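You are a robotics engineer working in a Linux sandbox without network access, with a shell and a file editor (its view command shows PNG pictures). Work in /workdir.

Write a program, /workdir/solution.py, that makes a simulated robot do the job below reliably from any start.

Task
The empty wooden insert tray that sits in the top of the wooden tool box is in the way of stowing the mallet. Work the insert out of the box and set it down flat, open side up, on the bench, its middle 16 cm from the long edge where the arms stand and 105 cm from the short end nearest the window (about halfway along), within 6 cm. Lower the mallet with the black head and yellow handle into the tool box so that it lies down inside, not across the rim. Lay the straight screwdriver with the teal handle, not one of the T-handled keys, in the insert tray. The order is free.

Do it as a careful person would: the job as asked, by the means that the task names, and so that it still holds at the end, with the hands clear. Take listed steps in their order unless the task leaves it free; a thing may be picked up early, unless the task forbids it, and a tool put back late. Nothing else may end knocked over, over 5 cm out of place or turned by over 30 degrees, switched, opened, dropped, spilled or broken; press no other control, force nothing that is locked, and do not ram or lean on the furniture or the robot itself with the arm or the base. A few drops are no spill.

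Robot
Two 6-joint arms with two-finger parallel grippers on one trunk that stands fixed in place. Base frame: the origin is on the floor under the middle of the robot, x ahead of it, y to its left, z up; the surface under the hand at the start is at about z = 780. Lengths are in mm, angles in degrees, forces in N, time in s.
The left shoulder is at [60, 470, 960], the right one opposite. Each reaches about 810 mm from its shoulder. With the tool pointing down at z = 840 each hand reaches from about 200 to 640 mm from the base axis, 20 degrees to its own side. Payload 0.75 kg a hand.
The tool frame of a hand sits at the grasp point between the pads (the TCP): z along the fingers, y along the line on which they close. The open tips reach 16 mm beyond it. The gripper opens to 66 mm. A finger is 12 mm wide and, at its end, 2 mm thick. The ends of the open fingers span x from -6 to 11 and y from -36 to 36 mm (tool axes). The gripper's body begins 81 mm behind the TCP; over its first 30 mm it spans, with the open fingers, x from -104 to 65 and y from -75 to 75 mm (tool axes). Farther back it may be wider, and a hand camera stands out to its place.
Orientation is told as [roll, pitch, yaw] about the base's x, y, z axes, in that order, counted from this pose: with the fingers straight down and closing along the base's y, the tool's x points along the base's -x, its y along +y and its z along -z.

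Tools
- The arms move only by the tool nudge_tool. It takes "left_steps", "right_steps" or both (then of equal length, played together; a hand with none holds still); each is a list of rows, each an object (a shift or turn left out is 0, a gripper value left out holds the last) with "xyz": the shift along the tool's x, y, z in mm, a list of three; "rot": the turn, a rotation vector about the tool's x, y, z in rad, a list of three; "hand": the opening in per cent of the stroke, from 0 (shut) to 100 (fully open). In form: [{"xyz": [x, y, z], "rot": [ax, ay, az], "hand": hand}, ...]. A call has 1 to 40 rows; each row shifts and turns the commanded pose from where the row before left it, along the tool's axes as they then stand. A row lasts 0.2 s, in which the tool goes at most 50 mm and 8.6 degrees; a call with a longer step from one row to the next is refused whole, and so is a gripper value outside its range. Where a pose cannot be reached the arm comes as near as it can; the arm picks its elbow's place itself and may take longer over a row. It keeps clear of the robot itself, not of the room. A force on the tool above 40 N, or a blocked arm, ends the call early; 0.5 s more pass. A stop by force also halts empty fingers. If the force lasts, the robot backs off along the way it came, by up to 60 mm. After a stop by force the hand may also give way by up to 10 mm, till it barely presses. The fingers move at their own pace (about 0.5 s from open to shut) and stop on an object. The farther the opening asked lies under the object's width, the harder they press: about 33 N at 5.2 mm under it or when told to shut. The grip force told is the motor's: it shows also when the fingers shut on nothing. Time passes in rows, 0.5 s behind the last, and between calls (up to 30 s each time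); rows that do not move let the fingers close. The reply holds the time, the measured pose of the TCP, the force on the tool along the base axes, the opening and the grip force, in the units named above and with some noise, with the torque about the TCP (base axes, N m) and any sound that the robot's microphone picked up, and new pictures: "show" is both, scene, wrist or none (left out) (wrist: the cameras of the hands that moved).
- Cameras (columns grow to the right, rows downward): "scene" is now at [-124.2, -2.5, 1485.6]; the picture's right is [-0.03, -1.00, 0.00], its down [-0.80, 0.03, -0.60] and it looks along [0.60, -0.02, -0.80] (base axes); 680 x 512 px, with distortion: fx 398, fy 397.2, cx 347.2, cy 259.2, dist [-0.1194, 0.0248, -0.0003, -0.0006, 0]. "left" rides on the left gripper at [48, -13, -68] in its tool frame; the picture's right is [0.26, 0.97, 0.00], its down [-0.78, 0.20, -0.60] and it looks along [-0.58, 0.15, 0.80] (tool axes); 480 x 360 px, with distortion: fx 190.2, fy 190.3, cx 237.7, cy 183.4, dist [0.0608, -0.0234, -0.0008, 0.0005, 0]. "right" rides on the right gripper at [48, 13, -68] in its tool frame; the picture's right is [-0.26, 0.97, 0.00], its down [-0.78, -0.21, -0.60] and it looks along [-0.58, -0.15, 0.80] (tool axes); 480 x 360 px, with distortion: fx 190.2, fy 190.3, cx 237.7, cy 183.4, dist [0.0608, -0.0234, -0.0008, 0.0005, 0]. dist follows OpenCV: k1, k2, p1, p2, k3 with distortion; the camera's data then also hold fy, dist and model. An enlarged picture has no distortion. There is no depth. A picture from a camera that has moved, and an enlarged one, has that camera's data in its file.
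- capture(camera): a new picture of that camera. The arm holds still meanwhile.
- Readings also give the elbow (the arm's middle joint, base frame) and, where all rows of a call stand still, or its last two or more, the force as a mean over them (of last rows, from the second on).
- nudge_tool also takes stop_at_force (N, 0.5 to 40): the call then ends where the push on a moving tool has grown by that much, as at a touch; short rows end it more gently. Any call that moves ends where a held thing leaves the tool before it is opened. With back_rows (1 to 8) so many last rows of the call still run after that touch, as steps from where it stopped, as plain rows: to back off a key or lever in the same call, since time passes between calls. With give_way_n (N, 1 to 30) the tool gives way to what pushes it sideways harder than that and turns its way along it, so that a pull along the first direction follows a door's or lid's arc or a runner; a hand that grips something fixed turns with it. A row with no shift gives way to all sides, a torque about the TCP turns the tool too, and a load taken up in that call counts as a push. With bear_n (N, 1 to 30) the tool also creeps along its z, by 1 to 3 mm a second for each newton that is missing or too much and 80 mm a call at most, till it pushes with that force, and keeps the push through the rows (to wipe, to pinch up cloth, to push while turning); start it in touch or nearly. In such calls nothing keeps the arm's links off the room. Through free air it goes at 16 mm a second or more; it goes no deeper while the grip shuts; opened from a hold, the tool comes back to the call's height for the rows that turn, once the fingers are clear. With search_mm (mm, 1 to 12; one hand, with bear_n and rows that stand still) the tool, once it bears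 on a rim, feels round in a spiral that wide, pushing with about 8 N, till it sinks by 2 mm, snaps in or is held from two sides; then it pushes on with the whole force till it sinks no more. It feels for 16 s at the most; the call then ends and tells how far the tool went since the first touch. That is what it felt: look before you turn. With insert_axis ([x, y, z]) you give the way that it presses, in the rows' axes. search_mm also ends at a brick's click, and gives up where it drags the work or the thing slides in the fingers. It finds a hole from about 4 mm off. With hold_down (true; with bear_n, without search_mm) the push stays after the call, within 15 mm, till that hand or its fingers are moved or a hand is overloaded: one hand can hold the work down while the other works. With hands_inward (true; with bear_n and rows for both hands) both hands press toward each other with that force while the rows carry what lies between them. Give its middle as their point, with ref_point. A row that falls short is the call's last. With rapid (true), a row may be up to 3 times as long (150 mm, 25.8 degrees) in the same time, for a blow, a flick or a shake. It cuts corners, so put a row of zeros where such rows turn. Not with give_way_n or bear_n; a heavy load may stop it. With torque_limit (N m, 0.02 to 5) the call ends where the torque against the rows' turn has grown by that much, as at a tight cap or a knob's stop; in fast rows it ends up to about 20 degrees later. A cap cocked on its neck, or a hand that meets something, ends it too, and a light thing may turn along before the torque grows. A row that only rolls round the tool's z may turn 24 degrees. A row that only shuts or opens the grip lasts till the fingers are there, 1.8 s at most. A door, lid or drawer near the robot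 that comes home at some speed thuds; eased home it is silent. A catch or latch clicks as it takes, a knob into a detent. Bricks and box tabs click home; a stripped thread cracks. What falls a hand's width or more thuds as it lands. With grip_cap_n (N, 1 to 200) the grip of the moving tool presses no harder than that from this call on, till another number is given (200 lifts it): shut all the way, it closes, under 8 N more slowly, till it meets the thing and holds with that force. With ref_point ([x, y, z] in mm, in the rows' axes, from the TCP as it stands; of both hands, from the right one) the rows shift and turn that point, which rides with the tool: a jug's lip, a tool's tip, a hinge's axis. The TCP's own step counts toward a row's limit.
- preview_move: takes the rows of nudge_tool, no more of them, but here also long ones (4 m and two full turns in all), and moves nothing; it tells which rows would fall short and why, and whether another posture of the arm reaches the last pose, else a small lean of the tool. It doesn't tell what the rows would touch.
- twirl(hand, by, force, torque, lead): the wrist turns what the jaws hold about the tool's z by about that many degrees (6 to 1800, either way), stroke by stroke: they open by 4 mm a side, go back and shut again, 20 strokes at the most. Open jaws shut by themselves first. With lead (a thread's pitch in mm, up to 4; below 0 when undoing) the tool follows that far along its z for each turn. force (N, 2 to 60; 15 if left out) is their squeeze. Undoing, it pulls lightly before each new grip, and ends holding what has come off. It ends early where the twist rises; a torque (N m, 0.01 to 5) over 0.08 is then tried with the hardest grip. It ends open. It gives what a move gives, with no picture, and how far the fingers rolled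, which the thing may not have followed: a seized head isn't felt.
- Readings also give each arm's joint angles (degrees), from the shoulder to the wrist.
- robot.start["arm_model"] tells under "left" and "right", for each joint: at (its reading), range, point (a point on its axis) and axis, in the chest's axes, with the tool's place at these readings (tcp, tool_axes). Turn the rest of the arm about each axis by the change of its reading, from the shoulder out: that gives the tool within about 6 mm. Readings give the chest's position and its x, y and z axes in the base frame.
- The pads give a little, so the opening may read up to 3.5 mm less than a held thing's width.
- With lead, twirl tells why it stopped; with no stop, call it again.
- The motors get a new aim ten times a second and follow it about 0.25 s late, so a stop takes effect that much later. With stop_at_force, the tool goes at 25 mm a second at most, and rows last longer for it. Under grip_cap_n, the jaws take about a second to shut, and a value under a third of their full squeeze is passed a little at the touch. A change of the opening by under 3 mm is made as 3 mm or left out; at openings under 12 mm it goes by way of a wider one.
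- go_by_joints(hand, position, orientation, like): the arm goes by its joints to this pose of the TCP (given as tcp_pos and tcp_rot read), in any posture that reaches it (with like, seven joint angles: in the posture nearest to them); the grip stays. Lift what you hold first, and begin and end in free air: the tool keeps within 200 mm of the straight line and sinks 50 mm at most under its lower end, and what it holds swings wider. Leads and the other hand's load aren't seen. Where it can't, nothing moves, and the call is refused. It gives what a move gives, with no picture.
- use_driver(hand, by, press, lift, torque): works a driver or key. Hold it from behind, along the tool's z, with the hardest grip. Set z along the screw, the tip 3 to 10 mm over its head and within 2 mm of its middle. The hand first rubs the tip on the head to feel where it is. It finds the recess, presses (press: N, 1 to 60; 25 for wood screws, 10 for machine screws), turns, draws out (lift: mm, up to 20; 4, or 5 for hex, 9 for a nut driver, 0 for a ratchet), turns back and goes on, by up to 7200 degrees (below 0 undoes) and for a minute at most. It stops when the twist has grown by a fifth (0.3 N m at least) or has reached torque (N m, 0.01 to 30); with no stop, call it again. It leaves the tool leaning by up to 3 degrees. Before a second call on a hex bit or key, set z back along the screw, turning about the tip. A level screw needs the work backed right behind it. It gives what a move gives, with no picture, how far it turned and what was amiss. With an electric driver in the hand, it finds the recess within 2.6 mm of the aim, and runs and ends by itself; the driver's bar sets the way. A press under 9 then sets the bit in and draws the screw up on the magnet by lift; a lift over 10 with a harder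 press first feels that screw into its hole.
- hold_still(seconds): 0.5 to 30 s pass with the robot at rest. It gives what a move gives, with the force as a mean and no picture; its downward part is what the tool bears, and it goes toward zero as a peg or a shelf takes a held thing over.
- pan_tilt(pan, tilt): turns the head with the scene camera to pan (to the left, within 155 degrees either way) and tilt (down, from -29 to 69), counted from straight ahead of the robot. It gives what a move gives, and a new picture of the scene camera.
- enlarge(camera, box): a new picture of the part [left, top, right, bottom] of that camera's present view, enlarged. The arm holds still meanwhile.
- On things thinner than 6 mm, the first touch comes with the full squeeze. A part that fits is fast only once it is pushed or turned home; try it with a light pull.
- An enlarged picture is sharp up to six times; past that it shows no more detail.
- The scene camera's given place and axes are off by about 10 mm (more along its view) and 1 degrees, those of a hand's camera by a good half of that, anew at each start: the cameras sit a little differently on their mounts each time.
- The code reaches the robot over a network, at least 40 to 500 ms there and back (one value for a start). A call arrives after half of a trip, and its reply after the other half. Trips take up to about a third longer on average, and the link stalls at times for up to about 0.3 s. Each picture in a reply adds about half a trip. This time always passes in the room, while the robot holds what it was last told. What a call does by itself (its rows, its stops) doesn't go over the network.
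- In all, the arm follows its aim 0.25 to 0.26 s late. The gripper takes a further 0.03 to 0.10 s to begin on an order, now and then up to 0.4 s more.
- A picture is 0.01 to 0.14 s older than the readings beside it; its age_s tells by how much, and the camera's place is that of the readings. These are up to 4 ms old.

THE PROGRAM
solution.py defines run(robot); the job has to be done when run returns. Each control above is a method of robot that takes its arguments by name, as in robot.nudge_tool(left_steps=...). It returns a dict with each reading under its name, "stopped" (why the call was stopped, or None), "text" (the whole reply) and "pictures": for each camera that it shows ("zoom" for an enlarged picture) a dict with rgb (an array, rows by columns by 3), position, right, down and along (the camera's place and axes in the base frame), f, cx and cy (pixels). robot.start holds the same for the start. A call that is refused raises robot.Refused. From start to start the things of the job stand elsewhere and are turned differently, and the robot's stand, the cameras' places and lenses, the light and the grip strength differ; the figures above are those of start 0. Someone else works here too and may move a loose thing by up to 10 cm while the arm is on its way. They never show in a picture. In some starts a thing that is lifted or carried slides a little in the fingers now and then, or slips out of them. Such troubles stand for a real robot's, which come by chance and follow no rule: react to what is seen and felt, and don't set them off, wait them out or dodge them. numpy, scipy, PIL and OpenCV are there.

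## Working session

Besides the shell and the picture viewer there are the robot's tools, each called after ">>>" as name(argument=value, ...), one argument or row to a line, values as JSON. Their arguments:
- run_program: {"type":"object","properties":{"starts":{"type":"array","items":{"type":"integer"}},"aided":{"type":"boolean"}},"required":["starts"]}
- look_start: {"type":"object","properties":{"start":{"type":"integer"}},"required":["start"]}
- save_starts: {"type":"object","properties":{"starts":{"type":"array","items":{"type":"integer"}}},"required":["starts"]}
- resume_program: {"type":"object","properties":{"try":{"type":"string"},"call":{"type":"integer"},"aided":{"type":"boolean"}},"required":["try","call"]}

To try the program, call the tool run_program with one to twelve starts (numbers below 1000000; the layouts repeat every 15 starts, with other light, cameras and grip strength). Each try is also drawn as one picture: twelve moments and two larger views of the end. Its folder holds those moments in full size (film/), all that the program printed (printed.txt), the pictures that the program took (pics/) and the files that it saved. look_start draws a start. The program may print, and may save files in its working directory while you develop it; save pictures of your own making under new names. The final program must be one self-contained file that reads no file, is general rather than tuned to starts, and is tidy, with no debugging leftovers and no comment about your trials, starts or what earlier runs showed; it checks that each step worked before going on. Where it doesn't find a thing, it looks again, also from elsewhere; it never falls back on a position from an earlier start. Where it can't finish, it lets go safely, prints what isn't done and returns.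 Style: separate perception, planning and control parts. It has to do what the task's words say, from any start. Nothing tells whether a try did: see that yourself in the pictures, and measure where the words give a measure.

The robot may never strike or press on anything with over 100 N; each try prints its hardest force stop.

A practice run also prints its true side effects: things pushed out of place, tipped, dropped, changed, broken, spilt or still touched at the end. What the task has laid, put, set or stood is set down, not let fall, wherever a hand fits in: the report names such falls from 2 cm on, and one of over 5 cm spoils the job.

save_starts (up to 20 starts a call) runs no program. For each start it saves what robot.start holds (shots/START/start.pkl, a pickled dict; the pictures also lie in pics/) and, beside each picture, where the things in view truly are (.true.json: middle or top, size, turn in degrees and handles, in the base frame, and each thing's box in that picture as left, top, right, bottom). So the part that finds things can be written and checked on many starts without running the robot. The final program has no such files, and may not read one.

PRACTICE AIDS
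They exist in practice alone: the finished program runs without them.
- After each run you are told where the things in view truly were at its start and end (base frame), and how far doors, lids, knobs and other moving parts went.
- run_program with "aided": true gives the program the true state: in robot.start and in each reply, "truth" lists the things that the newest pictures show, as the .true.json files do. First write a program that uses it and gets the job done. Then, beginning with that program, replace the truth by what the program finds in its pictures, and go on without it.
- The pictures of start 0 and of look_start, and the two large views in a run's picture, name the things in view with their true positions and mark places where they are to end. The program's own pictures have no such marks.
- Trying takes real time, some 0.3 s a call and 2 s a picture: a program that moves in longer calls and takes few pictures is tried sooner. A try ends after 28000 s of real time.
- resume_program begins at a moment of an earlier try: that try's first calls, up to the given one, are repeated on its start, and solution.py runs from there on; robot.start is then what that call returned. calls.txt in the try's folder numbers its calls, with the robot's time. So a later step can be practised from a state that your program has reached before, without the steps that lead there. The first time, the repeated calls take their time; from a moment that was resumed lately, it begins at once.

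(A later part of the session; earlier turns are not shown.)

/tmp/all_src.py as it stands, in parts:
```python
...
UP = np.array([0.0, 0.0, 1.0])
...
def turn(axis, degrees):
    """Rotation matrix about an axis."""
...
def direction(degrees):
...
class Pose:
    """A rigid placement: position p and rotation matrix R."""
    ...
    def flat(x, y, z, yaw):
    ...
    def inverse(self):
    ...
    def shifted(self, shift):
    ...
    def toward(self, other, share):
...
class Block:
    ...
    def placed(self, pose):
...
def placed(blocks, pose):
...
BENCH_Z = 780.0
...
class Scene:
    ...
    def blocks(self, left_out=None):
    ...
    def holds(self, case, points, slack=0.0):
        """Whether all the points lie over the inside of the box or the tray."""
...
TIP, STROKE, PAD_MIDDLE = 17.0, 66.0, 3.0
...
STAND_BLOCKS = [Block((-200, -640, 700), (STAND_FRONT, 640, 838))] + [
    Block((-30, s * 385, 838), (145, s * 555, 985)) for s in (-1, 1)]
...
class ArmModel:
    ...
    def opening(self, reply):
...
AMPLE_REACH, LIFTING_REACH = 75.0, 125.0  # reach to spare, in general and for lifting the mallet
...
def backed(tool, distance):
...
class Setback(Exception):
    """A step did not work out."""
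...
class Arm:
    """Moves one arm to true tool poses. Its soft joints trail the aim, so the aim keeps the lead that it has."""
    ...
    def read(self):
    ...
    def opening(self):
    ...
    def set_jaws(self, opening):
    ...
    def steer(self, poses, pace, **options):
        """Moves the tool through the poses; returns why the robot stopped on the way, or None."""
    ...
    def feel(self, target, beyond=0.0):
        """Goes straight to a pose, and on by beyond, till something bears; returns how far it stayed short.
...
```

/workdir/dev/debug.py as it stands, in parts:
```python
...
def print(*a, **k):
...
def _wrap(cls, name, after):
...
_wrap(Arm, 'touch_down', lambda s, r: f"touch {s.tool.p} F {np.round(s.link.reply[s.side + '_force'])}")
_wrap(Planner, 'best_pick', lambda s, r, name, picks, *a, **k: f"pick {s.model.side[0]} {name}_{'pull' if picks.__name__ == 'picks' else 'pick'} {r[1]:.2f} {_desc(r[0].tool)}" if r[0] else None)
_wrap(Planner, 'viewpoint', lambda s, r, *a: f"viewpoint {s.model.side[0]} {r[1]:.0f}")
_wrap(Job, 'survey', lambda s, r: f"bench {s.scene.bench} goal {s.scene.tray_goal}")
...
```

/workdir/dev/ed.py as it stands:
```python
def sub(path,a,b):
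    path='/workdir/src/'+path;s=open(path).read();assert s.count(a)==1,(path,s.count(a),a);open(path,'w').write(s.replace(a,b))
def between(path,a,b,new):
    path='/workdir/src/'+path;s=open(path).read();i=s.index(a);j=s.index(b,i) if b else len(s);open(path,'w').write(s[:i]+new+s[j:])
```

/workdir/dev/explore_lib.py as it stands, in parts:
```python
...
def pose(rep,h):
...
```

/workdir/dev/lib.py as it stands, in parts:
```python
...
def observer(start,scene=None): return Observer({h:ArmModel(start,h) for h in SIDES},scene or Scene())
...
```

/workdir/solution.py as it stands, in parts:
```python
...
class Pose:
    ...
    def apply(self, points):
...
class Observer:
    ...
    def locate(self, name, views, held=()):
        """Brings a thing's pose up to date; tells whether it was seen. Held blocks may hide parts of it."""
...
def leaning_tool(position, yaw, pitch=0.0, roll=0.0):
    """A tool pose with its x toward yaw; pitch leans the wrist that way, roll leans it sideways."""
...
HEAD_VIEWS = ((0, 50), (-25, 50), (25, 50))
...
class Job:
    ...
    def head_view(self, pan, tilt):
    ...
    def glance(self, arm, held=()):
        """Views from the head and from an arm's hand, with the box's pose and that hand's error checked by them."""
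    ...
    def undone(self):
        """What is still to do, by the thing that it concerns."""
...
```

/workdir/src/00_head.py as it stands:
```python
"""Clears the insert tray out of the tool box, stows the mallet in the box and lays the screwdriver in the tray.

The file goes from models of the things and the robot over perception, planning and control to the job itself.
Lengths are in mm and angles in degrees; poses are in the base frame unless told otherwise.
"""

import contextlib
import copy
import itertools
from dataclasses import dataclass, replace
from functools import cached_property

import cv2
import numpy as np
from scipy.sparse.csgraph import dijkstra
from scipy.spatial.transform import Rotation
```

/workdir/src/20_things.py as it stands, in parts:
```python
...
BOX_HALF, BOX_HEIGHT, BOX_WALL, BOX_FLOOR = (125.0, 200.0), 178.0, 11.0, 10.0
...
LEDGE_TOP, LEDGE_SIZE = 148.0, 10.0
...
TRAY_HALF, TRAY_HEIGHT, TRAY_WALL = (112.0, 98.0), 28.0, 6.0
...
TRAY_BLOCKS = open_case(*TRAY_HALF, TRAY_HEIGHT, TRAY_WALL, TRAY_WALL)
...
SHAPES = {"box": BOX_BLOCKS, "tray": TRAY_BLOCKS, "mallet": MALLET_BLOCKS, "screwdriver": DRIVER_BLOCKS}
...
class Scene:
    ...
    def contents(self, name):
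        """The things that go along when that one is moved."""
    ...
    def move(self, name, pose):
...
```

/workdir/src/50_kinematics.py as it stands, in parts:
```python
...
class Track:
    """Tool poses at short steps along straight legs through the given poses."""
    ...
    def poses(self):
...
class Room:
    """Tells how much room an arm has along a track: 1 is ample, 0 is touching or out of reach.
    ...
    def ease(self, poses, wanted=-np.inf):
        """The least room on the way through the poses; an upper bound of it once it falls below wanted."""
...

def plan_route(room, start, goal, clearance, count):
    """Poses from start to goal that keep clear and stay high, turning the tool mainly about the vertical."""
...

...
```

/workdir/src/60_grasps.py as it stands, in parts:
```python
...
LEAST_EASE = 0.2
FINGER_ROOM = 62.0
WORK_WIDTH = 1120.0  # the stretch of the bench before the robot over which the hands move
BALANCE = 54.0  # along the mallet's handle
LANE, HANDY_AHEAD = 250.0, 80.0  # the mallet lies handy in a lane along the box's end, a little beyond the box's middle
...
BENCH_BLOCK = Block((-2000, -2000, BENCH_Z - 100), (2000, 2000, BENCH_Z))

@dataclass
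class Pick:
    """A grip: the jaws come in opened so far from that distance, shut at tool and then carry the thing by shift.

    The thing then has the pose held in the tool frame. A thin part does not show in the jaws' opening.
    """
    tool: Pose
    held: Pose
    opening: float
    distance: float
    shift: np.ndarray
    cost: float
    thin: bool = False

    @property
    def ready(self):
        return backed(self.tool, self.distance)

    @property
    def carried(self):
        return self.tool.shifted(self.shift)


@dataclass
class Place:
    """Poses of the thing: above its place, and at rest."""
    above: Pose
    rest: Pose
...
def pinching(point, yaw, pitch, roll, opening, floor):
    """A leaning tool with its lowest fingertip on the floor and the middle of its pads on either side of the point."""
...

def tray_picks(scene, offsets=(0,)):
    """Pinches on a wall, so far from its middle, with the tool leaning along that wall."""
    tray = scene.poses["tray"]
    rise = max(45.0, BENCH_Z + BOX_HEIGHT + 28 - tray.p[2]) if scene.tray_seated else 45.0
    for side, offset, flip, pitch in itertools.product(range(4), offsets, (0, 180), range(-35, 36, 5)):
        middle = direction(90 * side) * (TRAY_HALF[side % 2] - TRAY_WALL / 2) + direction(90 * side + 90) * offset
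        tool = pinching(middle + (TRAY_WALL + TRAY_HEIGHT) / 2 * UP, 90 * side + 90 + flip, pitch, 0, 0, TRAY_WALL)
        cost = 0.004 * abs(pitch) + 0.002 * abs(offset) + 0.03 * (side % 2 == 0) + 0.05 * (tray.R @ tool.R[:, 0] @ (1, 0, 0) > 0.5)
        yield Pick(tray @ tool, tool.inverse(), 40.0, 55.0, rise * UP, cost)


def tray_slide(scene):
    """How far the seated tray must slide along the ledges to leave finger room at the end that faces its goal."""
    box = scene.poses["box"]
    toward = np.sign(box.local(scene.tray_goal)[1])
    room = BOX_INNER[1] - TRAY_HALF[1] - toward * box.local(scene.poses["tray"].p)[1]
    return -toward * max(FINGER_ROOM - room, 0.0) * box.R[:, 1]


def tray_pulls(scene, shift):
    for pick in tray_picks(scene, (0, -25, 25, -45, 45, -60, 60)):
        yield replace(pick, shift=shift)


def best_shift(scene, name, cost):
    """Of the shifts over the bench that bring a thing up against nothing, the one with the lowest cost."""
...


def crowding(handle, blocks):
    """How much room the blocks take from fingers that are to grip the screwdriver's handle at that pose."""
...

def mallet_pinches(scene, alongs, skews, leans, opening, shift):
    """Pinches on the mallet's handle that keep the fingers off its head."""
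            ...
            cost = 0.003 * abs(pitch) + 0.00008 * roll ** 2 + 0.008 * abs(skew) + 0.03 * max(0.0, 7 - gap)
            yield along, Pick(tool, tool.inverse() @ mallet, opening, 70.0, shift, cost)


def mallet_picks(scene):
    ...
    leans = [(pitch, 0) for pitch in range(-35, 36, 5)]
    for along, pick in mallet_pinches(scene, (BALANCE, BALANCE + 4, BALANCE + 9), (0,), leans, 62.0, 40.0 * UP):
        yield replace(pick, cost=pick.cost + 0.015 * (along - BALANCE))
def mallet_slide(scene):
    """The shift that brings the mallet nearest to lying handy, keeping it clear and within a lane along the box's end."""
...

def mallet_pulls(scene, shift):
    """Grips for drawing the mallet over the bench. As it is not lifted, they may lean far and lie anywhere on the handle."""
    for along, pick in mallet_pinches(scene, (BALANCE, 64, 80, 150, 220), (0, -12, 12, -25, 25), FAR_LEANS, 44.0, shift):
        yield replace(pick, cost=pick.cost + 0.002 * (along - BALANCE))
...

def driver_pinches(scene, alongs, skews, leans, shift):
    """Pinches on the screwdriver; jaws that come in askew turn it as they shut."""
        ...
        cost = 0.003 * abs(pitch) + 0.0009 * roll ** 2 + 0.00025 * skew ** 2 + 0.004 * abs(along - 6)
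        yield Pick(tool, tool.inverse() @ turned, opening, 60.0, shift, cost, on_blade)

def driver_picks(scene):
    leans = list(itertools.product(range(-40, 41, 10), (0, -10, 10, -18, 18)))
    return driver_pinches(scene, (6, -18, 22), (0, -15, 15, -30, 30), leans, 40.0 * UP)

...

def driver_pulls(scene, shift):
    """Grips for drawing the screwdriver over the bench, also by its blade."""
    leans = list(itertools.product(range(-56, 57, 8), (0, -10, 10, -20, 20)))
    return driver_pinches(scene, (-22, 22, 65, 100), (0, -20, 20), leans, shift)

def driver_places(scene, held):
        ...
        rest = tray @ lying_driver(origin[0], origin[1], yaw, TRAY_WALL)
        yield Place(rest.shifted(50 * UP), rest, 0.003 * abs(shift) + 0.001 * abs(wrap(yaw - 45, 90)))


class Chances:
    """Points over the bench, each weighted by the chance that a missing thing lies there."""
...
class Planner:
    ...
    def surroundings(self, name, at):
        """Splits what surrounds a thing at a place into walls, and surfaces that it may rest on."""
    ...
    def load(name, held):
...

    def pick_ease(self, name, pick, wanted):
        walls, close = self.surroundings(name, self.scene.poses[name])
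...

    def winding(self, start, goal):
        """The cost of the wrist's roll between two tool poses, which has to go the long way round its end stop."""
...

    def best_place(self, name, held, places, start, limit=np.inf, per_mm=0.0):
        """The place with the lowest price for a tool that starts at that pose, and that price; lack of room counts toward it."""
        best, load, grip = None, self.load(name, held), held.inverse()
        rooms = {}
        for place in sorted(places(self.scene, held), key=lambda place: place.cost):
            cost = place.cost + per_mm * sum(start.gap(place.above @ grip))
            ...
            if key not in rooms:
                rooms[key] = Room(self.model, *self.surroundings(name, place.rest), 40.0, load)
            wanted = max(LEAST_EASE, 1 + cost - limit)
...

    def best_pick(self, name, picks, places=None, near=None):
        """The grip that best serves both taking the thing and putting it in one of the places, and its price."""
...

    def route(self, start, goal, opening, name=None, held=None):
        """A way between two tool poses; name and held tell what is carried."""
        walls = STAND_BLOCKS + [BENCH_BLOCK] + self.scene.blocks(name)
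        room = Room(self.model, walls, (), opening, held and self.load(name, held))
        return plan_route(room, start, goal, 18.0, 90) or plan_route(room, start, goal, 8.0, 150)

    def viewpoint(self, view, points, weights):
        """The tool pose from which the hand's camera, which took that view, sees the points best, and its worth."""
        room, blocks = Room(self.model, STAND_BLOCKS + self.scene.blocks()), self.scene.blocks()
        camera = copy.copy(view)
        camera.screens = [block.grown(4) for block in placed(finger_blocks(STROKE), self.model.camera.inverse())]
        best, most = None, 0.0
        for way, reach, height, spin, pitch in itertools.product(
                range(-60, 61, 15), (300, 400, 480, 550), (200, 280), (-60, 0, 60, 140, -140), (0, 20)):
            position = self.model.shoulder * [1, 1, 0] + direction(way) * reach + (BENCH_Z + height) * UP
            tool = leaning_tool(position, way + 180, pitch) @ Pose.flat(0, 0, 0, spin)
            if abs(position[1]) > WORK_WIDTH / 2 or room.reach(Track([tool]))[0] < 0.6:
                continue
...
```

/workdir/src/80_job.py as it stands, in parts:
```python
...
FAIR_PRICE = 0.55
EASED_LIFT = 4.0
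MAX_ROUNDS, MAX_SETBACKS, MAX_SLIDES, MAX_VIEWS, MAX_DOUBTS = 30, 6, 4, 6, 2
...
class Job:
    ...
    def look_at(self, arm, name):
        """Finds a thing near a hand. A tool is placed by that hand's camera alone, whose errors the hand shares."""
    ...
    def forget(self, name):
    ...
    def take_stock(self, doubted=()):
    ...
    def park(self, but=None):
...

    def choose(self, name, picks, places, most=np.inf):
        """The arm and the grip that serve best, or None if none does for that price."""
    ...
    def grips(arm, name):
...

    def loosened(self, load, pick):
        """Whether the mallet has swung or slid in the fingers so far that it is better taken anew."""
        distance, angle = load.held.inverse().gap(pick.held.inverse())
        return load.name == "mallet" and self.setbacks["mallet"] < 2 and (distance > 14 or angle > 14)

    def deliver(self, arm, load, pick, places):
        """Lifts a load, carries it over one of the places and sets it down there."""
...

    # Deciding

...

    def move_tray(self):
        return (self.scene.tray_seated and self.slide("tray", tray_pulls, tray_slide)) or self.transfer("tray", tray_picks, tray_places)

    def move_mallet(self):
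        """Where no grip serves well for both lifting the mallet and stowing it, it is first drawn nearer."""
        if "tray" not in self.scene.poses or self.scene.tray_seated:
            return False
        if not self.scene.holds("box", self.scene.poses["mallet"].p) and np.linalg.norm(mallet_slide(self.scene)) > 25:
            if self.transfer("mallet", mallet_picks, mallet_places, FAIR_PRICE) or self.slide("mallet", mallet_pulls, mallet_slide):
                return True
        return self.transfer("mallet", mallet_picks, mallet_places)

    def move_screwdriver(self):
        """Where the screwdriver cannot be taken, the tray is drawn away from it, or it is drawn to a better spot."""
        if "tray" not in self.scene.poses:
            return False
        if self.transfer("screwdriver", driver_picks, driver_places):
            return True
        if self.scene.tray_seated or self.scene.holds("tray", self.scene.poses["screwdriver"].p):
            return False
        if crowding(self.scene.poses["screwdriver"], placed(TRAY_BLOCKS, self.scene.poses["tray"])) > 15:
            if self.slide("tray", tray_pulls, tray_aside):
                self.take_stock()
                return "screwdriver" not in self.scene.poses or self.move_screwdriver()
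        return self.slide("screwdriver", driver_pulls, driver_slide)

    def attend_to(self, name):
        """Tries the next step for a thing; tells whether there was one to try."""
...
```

View /workdir/view/a.png

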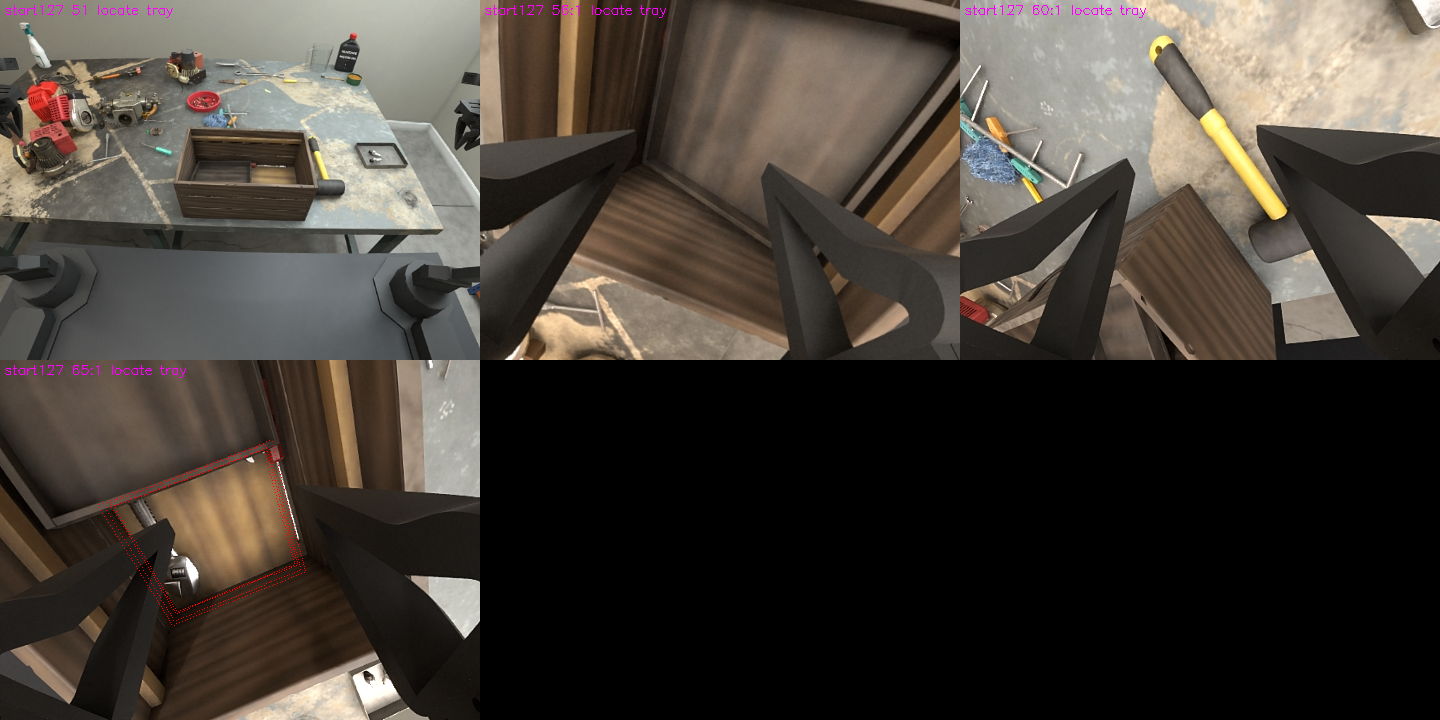

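```bash
cd /workdir; cp -r src /tmp/src_before_low; mkdir -p backup; cp -r src backup/src_023; cd dev; cat > /tmp/e1.py <<'EOF'
from ed import *
between('50_kinematics.py','def plan_route(',None,'''class Router:
    """Finds poses from start to goal between which an arm keeps a clearance, or near either end what it has there."""

    def __init__(self, room, start, goal, clearance):
        self.room, self.start, self.goal, self.clearance = room, start, goal, clearance
        self.ends = Track([start, goal], 1e4, 360.0)
        self.end_gaps, self.least_reach = room.gap(self.ends) - 3, min(0.4, room.reach(self.ends).min() - 0.05)

    @staticmethod
    def length(a, b):
        distance, angle = a.gap(b)
        return np.hypot(distance, 1.5 * angle) + 15

    def cost(self, a, b):
        """The length of a straight leg, weighted by its lack of room and height; infinite if it is barred."""
        track = Track([a, b], 30.0, 12.0)
        reach = self.room.reach(track)
        if reach.min() < self.least_reach:
            return np.inf
        gap = self.room.gap(track)
        least_gap = (self.end_gaps + 0.2 * np.linalg.norm(track.p[:, None] - self.ends.p, axis=2)).min(axis=1)
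        if (gap < np.minimum(least_gap, self.clearance)).any():
            return np.inf
        unease = (np.maximum(0, 1 - gap / 45) ** 2 * 12 + np.maximum(0, 1 - reach) ** 2 * 4
                  + np.clip((BENCH_Z + 200 - track.p[:, 2]) / 200, 0, 1) * 3)
        return self.length(a, b) * (1 + unease.mean())

    def lowest(self):
        """The lowest way that goes straight up, across and straight down; None if all such are barred."""
        start, goal = self.start, self.goal
        middle = Pose((start.p + goal.p) / 2, start.toward(goal, 0.5).R)
        for top in max(start.p[2], goal.p[2]) + np.array([0, 5, 10, 20, 35, 50]):
            for half_turn in (middle.R, turn(UP, 180) @ middle.R):
                way = [start, *(Pose((*pose.p[:2], top), pose.R) for pose in (start, Pose(middle.p, half_turn), goal)), goal]
                if self.room.reach(Track(way)).min() > self.least_reach and all(
                        np.isfinite(self.cost(a, b)) for a, b in zip(way, way[1:])):
                    return way
        return None

    def stations(self, count):
        """Start, goal and roomy poses around them, turned about the vertical."""
        rng, start, goal = np.random.default_rng(1), self.start, self.goal
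        nodes = [start, goal]
        for _ in range(count * 12):
            base = nodes[rng.integers(2)]
            inward = (self.room.model.shoulder - base.p) * [1, 1, 0]
            if rng.random() < 0.4:
                position, spin = base.p + inward * rng.uniform(0, 0.3) + UP * rng.uniform(10, 200), rng.normal(0, 10)
            else:
                position = start.p + rng.random() * (goal.p - start.p) + inward * rng.uniform(0, 0.35) + rng.normal(0, 50, 3)
                position[2], spin = rng.uniform(BENCH_Z + 100, BENCH_Z + 340), rng.uniform(-180, 180)
            node = Pose(position, turn(UP, spin) @ base.R)
            if self.room.ease([node], 0.45) > 0.45:
                nodes.append(node)
                if len(nodes) == count:
                    break
        return nodes

    def roomiest(self, count):
        """The cheapest way over so many stations; None if there is none."""
        start, goal = self.start, self.goal
        if self.cost(start, goal) < (8.0 if start.gap(goal)[0] < 160 else 1.15) * self.length(start, goal):
            return [start, goal]
        nodes = self.stations(count)
        costs = np.array([[self.length(a, b) for b in nodes] for a in nodes])
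        known = np.zeros(costs.shape, bool)
        for _ in range(1500):
            total, before = dijkstra(costs, indices=0, return_predecessors=True)
            if not np.isfinite(total[1]):
                return None
            path = [1]
            while path[0] != 0:
                path.insert(0, before[path[0]])
            unknown = [(i, j) for i, j in zip(path, path[1:]) if not known[i, j]]
            if not unknown:
                return [nodes[i] for i in path]
            for i, j in unknown:
                costs[i, j] = costs[j, i] = self.cost(nodes[i], nodes[j])
                known[i, j] = known[j, i] = True
        return None


''')
between('60_grasps.py','    def route(self','    def viewpoint','''    def route(self, start, goal, opening, name=None, held=None):
        """A way between two tool poses, or None; name and held tell what is carried.

        A load is kept low, so that it would not fall far, and the tray stays in line with the box while it is over it.
        """
        walls = STAND_BLOCKS + [BENCH_BLOCK] + self.scene.blocks(name)
        room = Room(self.model, walls, (), opening, held and self.load(name, held))
        stops = [start, goal]
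        if name == "tray" and self.scene.holds("box", (start @ held).p):
            along = self.scene.poses["box"].R[:, 1]
            stops.insert(1, start.shifted(along * (along @ ((goal @ held).p - (start @ held).p))))
        legs = [name and Router(room, a, b, CARRY_GAPS[name]).lowest() for a, b in zip(stops, stops[1:])]
        if all(legs):
            return [start] + [pose for leg in legs for pose in leg[1:]]
        return Router(room, start, goal, 18.0).roomiest(90) or Router(room, start, goal, 8.0).roomiest(150)

''')
sub('60_grasps.py','FINGER_ROOM = 62.0\n','FINGER_ROOM = 62.0\nCARRY_GAPS = {"tray": 22.0, "mallet": 32.0, "screwdriver": 15.0}\n')
sub('60_grasps.py','leans, 40.0 * UP)','leans, 46.0 * UP)')
sub('60_grasps.py','rest.shifted(50 * UP), rest, 0.003','rest.shifted(40 * UP), rest, 0.003')
EOF
python /tmp/e1.py 2>&1 || PYTHONPATH=$PYTHONPATH:/workdir/dev python /tmp/e1.py; cd ..; grep -n "plan_route" -r src; tail -3 src/50_kinematics.py | cat -A | tail -3; head -3 src/60_grasps.py
```

```text
Traceback (most recent call last):
  File "/tmp/e1.py", line 1, in <module>
    from ed import *
ModuleNotFoundError: No module named 'ed'
        return None$
$
$
# ----------------------------------------------------------------------------
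# Planning: how to take each thing and where to put it
# ----------------------------------------------------------------------------
```

```bash
cd /workdir/dev; cat > /tmp/e2.py <<'EOF'
import sys; sys.path.insert(0,'/workdir/dev')
from ed import *
G='60_grasps.py'; J='80_job.py'
sub('00_head.py','import itertools\n','import itertools\nfrom collections.abc import Callable\n')
between(G,'@dataclass\nclass Pick:','@dataclass\nclass Place','''@dataclass
class Pick:
    """A grip: the jaws come in opened so far from that distance and shut at tool.

    The thing then has the pose held in the tool frame. A thin part does not show in the jaws' opening.
    """
    tool: Pose
    held: Pose
    opening: float
    distance: float
    cost: float
    thin: bool = False

    @property
    def ready(self):
        return backed(self.tool, self.distance)


''')
between(G,'def tray_picks','def tray_slide','''def tray_picks(scene, offsets=(0,)):
    """Pinches on a wall, so far from its middle, with the tool leaning along that wall."""
    tray = scene.poses["tray"]
    for side, offset, flip, pitch in itertools.product(range(4), offsets, (0, 180), range(-35, 36, 5)):
        middle = direction(90 * side) * (TRAY_HALF[side % 2] - TRAY_WALL / 2) + direction(90 * side + 90) * offset
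        tool = pinching(middle + (TRAY_WALL + TRAY_HEIGHT) / 2 * UP, 90 * side + 90 + flip, pitch, 0, 0, TRAY_WALL)
        cost = 0.004 * abs(pitch) + 0.002 * abs(offset) + 0.03 * (side % 2 == 0) + 0.05 * (tray.R @ tool.R[:, 0] @ (1, 0, 0) > 0.5)
        yield Pick(tray @ tool, tool.inverse(), 40.0, 55.0, cost)


def tray_pulls(scene):
    return tray_picks(scene, (0, -25, 25, -45, 45, -60, 60))


def tray_lift(scene):
    """The motions that lift the tray clear; over the box it ends level and in line with the ledges."""
    box, tray = scene.poses["box"], scene.poses["tray"]
    if not scene.tray_at_box:
        return [Pose(25 * UP + 20 * tray.R[:, 2])]
    local = box.inverse() @ tray
    level = Pose.flat(0, local.p[1], BOX_HEIGHT + 28, 180 * round(local.yaw / 180))
    return [box @ level @ tray.inverse()]


''')
between(G,'def tray_pulls(scene, shift)','def best_shift','')
sub(G,'def mallet_pinches(scene, alongs, skews, leans, opening, shift):','def mallet_pinches(scene, alongs, skews, leans, opening):')
sub(G,'opening, 70.0, shift, cost)','opening, 70.0, cost)')
sub(G,'leans, 62.0, 40.0 * UP)','leans, 62.0)')
sub(G,'def mallet_pulls(scene, shift):','def mallet_pulls(scene):')
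sub(G,'FAR_LEANS, 44.0, shift)','FAR_LEANS, 44.0)')
sub(G,'def driver_pinches(scene, alongs, skews, leans, shift):','def driver_pinches(scene, alongs, skews, leans):')
sub(G,'opening, 60.0, shift, cost, on_blade)','opening, 60.0, cost, on_blade)')
sub(G,'leans, 46.0 * UP)','leans)')
sub(G,'def driver_pulls(scene, shift):','def driver_pulls(scene):')
sub(G,'(0, -20, 20), leans, shift)','(0, -20, 20), leans)')
sub(G,'class Chances:','''@dataclass
class Errand:
    """A way to move a thing, by functions of the scene: the grips, the motions that follow, and the places, if it is lifted."""
    name: str
    picks: Callable
    motions: Callable
    places: Callable = None


def lifting(height):
    return lambda scene: [Pose(height * UP)]


def sliding(shift_for):
    return lambda scene: [Pose(shift_for(scene))]


PLACE_TRAY = Errand("tray", tray_picks, tray_lift, tray_places)
SLIDE_TRAY = Errand("tray", tray_pulls, sliding(tray_slide))
DRAW_TRAY_ASIDE = Errand("tray", tray_pulls, sliding(tray_aside))
STOW_MALLET = Errand("mallet", mallet_picks, lifting(40.0), mallet_places)
DRAW_MALLET = Errand("mallet", mallet_pulls, sliding(mallet_slide))
LAY_DRIVER = Errand("screwdriver", driver_picks, lifting(46.0), driver_places)
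DRAW_DRIVER = Errand("screwdriver", driver_pulls, sliding(driver_slide))


class Chances:''')
between(G,'    def pick_ease','    def winding','''    def pick_ease(self, errand, pick, way, wanted):
        name, lifts = errand.name, errand.places is not None
        walls, close = self.surroundings(name, self.scene.poses[name])
        thing = placed(SHAPES[name], self.scene.poses[name])
        inside = [block for other in self.scene.contents(name) for block in placed(SHAPES[other], self.scene.poses[other])]
        ease = Room(self.model, walls + inside, close + thing, pick.opening).ease([pick.ready, pick.tool], wanted)
        if ease <= wanted:
            return ease
        room = Room(self.model, walls, close, pick.opening, ample_reach=LIFTING_REACH if lifts and name == "mallet" else AMPLE_REACH)
        return min(ease, room.ease([pick.tool] + way + ([] if lifts else [backed(way[-1], pick.distance)]), wanted))

''')
between(G,'    def best_pick','    def route','''    def best_pick(self, errand, near=None):
        """The grip that best serves both taking the thing and putting it in one of its places, and its price."""
        options, motions = [], errand.motions(self.scene)
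        reach_only = Room(self.model, [])
        for pick in errand.picks(self.scene):
            way = [motion @ pick.tool for motion in motions]
            reach = min(1.0, reach_only.reach(Track([pick.ready, pick.tool] + way, 100.0)).min())
            cost = pick.cost + (0.0 if near is None else 0.002 * sum(near.gap(pick.ready)))
            if reach > LEAST_EASE:
                options.append((cost + 1 - reach, cost, pick, way))
        best, limit, tried = None, np.inf, 0
        for bound, cost, pick, way in sorted(options, key=lambda option: option[0]):
            if bound >= limit or tried > (15 if best else 60):
                break
            ease = self.pick_ease(errand, pick, way, max(LEAST_EASE, 1 + cost - limit))
            price = cost + 1 - ease
            if ease <= LEAST_EASE or price >= limit:
                continue
            tried += 1
            place, extra = self.best_place(errand, pick.held, way[-1], limit - price) if errand.places else (True, 0.0)
            if place:
                best, limit = pick, price + extra
        return best, limit

''')
sub(G,'def best_place(self, name, held, places, start,','def best_place(self, errand, held, start,')
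sub(G,'''best, load, grip = None, self.load(name, held), held.inverse()
        rooms = {}
        for place in sorted(places(self.scene, held)''','''best, load, grip = None, self.load(errand.name, held), held.inverse()
        rooms = {}
        for place in sorted(errand.places(self.scene)''')
sub(G,'*self.surroundings(name, place.rest)','*self.surroundings(errand.name, place.rest)')
for n in('tray','mallet','driver'): sub(G,f'def {n}_places(scene, held):',f'def {n}_places(scene):')

sub('20_things.py','''    @property
    def tray_seated(self):
        return "tray" in self.poses and self.holds("box", self.poses["tray"].p)
''','''    @property
    def tray_at_box(self):
        return "tray" in self.poses and self.holds("box", self.poses["tray"].p, BOX_WALL)

    @property
    def tray_seated(self):
        return self.tray_at_box and self.poses["tray"].tilt < 3 and abs(self.poses["tray"].p[2] - BENCH_Z - LEDGE_TOP) < 10
''')

between(J,'    def choose','    @staticmethod\n    def grips','''    def choose(self, errand, most=np.inf):
        """The arm and the grip that serve best, or None if none does for that price."""
        options = [(*planner.best_pick(errand), side) for side, planner in self.planners.items()]
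        pick, price, side = min(options, key=lambda option: option[1])
        return (self.arms[side], pick) if price < most else None

    def approach(self, arm, errand, pick, most=np.inf):
        """Brings the hand before a thing and follows it until it is seen to lie where the grip expects it."""
        name = errand.name
        self.park(but=arm)
        arm.set_jaws(STROKE)
        for _ in range(4):
            self.travel(arm, pick.ready, within=8.0)
            before = self.scene.poses[name]
            if not self.look_at(arm, name):
                self.forget(name)
                raise Setback(f"the {name} is not where it was")
            distance, angle = before.gap(self.scene.poses[name])
            if distance < 20 and angle < 8:
                return replace(pick, tool=self.scene.poses[name] @ before.inverse() @ pick.tool)
            pick, price = self.planners[arm.side].best_pick(errand, near=arm.tool)
            if price >= most:
                break
        raise Setback(f"the {name} has moved")

''')
between(J,'    def deliver','    # Deciding','''    def deliver(self, arm, errand, load, way):
        """Lifts a load along the way, carries it over one of its places and sets it down there."""
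        taken, lifted = load.held, False
        for _ in range(10):
            try:
                if not lifted:
                    arm.move(way, within=14.0)
                self.check_hold(arm, load)
                if not lifted and self.loosened(load, taken):
                    break
                lifted = True
                place, _ = self.planners[arm.side].best_place(errand, load.held, arm.tool, per_mm=0.001)
                if place is None:
                    break
                above = place.above @ load.held.inverse()
                distance, angle = arm.tool.gap(above)
                if distance > 25 or angle > 12:
                    self.travel(arm, above, load, within=14.0)
                elif self.set_down(arm, load, place):
                    return
            except Slipped:
                raise
            except Setback as setback:
                self.check_grip(arm, load)
                print(f"Going on with the {load.name}: {setback}.")
        raise Setback(f"the {load.name} could not be carried to its place in this grip")

    def put_back(self, arm, load, lifted):
        """Frees a hand that could not deliver its load: sets that down under where it was lifted to, or else where it is."""
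        with contextlib.suppress(Setback):
            if self.grips(arm, load.name) and arm.tool.gap(lifted)[0] > 25:
                self.travel(arm, lifted, load, within=8.0)
        if self.grips(arm, load.name):
            arm.feel(arm.tool.shifted((BENCH_Z + 10 - arm.tool.p[2]) * UP))
        self.forget(load.name)
        rise = BENCH_Z + BOX_HEIGHT + 50 - arm.tool.p[2] if self.scene.holds("box", arm.tool.p, 40) else 60.0
        self.release(arm, load.name, arm.tool.shifted(max(rise, 0) * UP))

    def transfer(self, errand, most=np.inf):
        """Takes a thing to one of its places; tells whether there was a plan for that."""
        choice = self.choose(errand, most)
        if choice is None:
            return False
        arm = choice[0]
        pick = self.approach(arm, errand, choice[1], most + 0.15)
        way = [motion @ pick.tool for motion in errand.motions(self.scene)]
        load = self.grasp(arm, errand.name, pick)
        try:
            self.deliver(arm, errand, load, way)
        except Setback:
            self.put_back(arm, load, way[-1])
            raise
        self.look_at(arm, errand.name)
        return True

    def slide(self, errand):
        """Draws a thing over what it rests on; tells whether there was a need and a plan for that."""
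        name = errand.name
        choice = self.slides[name] < MAX_SLIDES and np.linalg.norm(errand.motions(self.scene)[-1].p) > 20 and self.choose(errand)
        if not choice:
            return False
        arm = choice[0]
        pick = self.approach(arm, errand, choice[1])
        self.grasp(arm, name, pick)
        self.slides[name] += 1
        start = arm.tool
        if name != "tray":
            arm.steer([start.shifted(EASED_LIFT * UP)], Arm.FEELING)
        arm.feel(errand.motions(self.scene)[-1] @ start.shifted(2 * UP))
        self.scene.move(name, self.scene.poses[name].shifted((arm.tool.p - start.p) * [1, 1, 0]))
        self.release(arm, name, backed(arm.tool, pick.distance))
        return True

''')
sub(J,'def loosened(self, load, pick):','def loosened(self, load, taken):')
sub(J,'gap(pick.held.inverse())','gap(taken.inverse())')
between(J,'    def move_tray','    def attend_to','''    def move_tray(self):
        return (self.scene.tray_seated and self.slide(SLIDE_TRAY)) or self.transfer(PLACE_TRAY)

    def move_mallet(self):
        """Where no grip serves well for both lifting the mallet and stowing it, it is first drawn nearer."""
        if "tray" not in self.scene.poses or self.scene.tray_at_box:
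            return False
        if not self.scene.holds("box", self.scene.poses["mallet"].p) and np.linalg.norm(mallet_slide(self.scene)) > 25:
            if self.transfer(STOW_MALLET, FAIR_PRICE) or self.slide(DRAW_MALLET):
                return True
        return self.transfer(STOW_MALLET)

    def move_screwdriver(self):
        """Where the screwdriver cannot be taken, the tray is drawn away from it, or it is drawn to a better spot."""
        if "tray" not in self.scene.poses or self.scene.poses["tray"].tilt > 5:
            return False
        if self.transfer(LAY_DRIVER):
            return True
        if self.scene.tray_at_box or self.scene.holds("tray", self.scene.poses["screwdriver"].p):
            return False
        if crowding(self.scene.poses["screwdriver"], placed(TRAY_BLOCKS, self.scene.poses["tray"])) > 15:
            if self.slide(DRAW_TRAY_ASIDE):
                self.take_stock()
                return "screwdriver" not in self.scene.poses or self.move_screwdriver()
        return self.slide(DRAW_DRIVER)

''')
s=open('/workdir/dev/debug.py').read()
a='''lambda s, r, name, picks, *a, **k: f"pick {s.model.side[0]} {name}_{'pull' if picks.__name__ == 'picks' else 'pick'}'''
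assert a in s
s=s.replace(a,'''lambda s, r, e, *a, **k: f"pick {s.model.side[0]} {e.name}_{'pick' if e.places else 'pull'}''')
s=s.replace("_wrap(Planner, 'viewpoint'","_wrap(Planner, 'route', lambda s, r, a, b, o, name=None, held=None: f\"route {name} {[np.round(p.p).astype(int).tolist() for p in r] if r else r}\" if name else None)\n_wrap(Planner, 'viewpoint'")
open('/workdir/dev/debug.py','w').write(s)
EOF
python /tmp/e2.py; cd ..; grep -n "tray_seated\|\.carried\|pick.shift" -r src; sh dev/build.sh
```

```text
src/80_job.py:339:        return (self.scene.tray_seated and self.slide(SLIDE_TRAY)) or self.transfer(PLACE_TRAY)
src/36_observer.py:124:        if "tray" in self.scene.poses and not self.scene.tray_seated:
src/36_observer.py:140:        for floor in [BENCH_Z] + ([self.scene.poses["tray"].p[2] + TRAY_WALL] if self.scene.tray_seated else []):
src/20_things.py:113:    def tray_seated(self):
```

```bash
cd /workdir; cat > dev/drop.py <<'EOF'


# ---- development only: lets go of the load on purpose, to practise the recovery
import os
_rng = np.random.default_rng(int.from_bytes(os.urandom(4), 'little'))
_DROPPED = []
_travel = Job.travel
def _drop_travel(self, arm, goal, load=None, within=None):
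    if not load or load.name != DROP_NAME or _DROPPED:
        return _travel(self, arm, goal, load, within)
    _DROPPED.append(1)
    route = self.planners[arm.side].route(arm.tool, goal, arm.opening, load.name, load.held)
    poses = Track(route, 5.0, 2.0).poses()
    share = _rng.uniform(*DROP_RANGE)
    aside = _rng.normal(0, DROP_ASIDE)
    poses = poses[1:max(2, int(share * len(poses)))]
    poses = [p.shifted((aside * (i + 1) / len(poses), 0, 0)) for i, p in enumerate(poses)]
    arm.steer(poses[3::4] + poses[-1:], Arm.CAREFUL)
    print(f"DROP at share {share:.2f} aside {aside:.1f}: {self.scene.poses['box'].inverse() @ arm.tool @ load.held}")
    arm.set_jaws(arm.opening + 9)
    arm.move([arm.tool.shifted(25 * UP)])
    arm.set_jaws(0)
    self.check_grip(arm, load)
Job.travel = _drop_travel
class _Enough(Exception): pass
_stock = Job.take_stock
def _drop_stock(self, doubted=()):
    if _DROPPED and DROP_ONLY_LOOK:
        self.park()
        v = self.head_view(*HEAD_VIEWS[0]); self.observer.locate('tray', [v])
        for side, y, yaw in (('left', 150, 150), ('right', -100, -150)):
            arm = self.arms[side]; arm.set_jaws(STROKE)
            box = self.scene.poses['box']
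            with contextlib.suppress(Setback):
                self.travel(arm, leaning_tool(box.apply((-40, y, 300)), yaw, 20))
                self.observer.locate('tray', self.glance(arm))
            self.park()
        raise _Enough()
    _stock(self, doubted)
    if _DROPPED and DROP_NAME not in self.undone(): raise _Enough()
Job.take_stock = _drop_stock
_work = Job.work
def _drop_work(self):
    _DROPPED.clear()
    try: return _work(self)
    except _Enough: return ['practice ended early']
Job.work = _drop_work
EOF
cat > dev/build_drop.sh <<'EOF'
# usage: build_drop.sh name lo hi aside onlylook
cd /workdir; (cat src/*.py dev/debug.py; echo "DROP_NAME, DROP_RANGE, DROP_ASIDE, DROP_ONLY_LOOK = '$1', ($2, $3), $4, $5"; cat dev/drop.py) > solution.py; python -c "import solution"
EOF
sh dev/build_drop.sh tray 0.0 0.6 3.0 True
```

```text
(no output)
```

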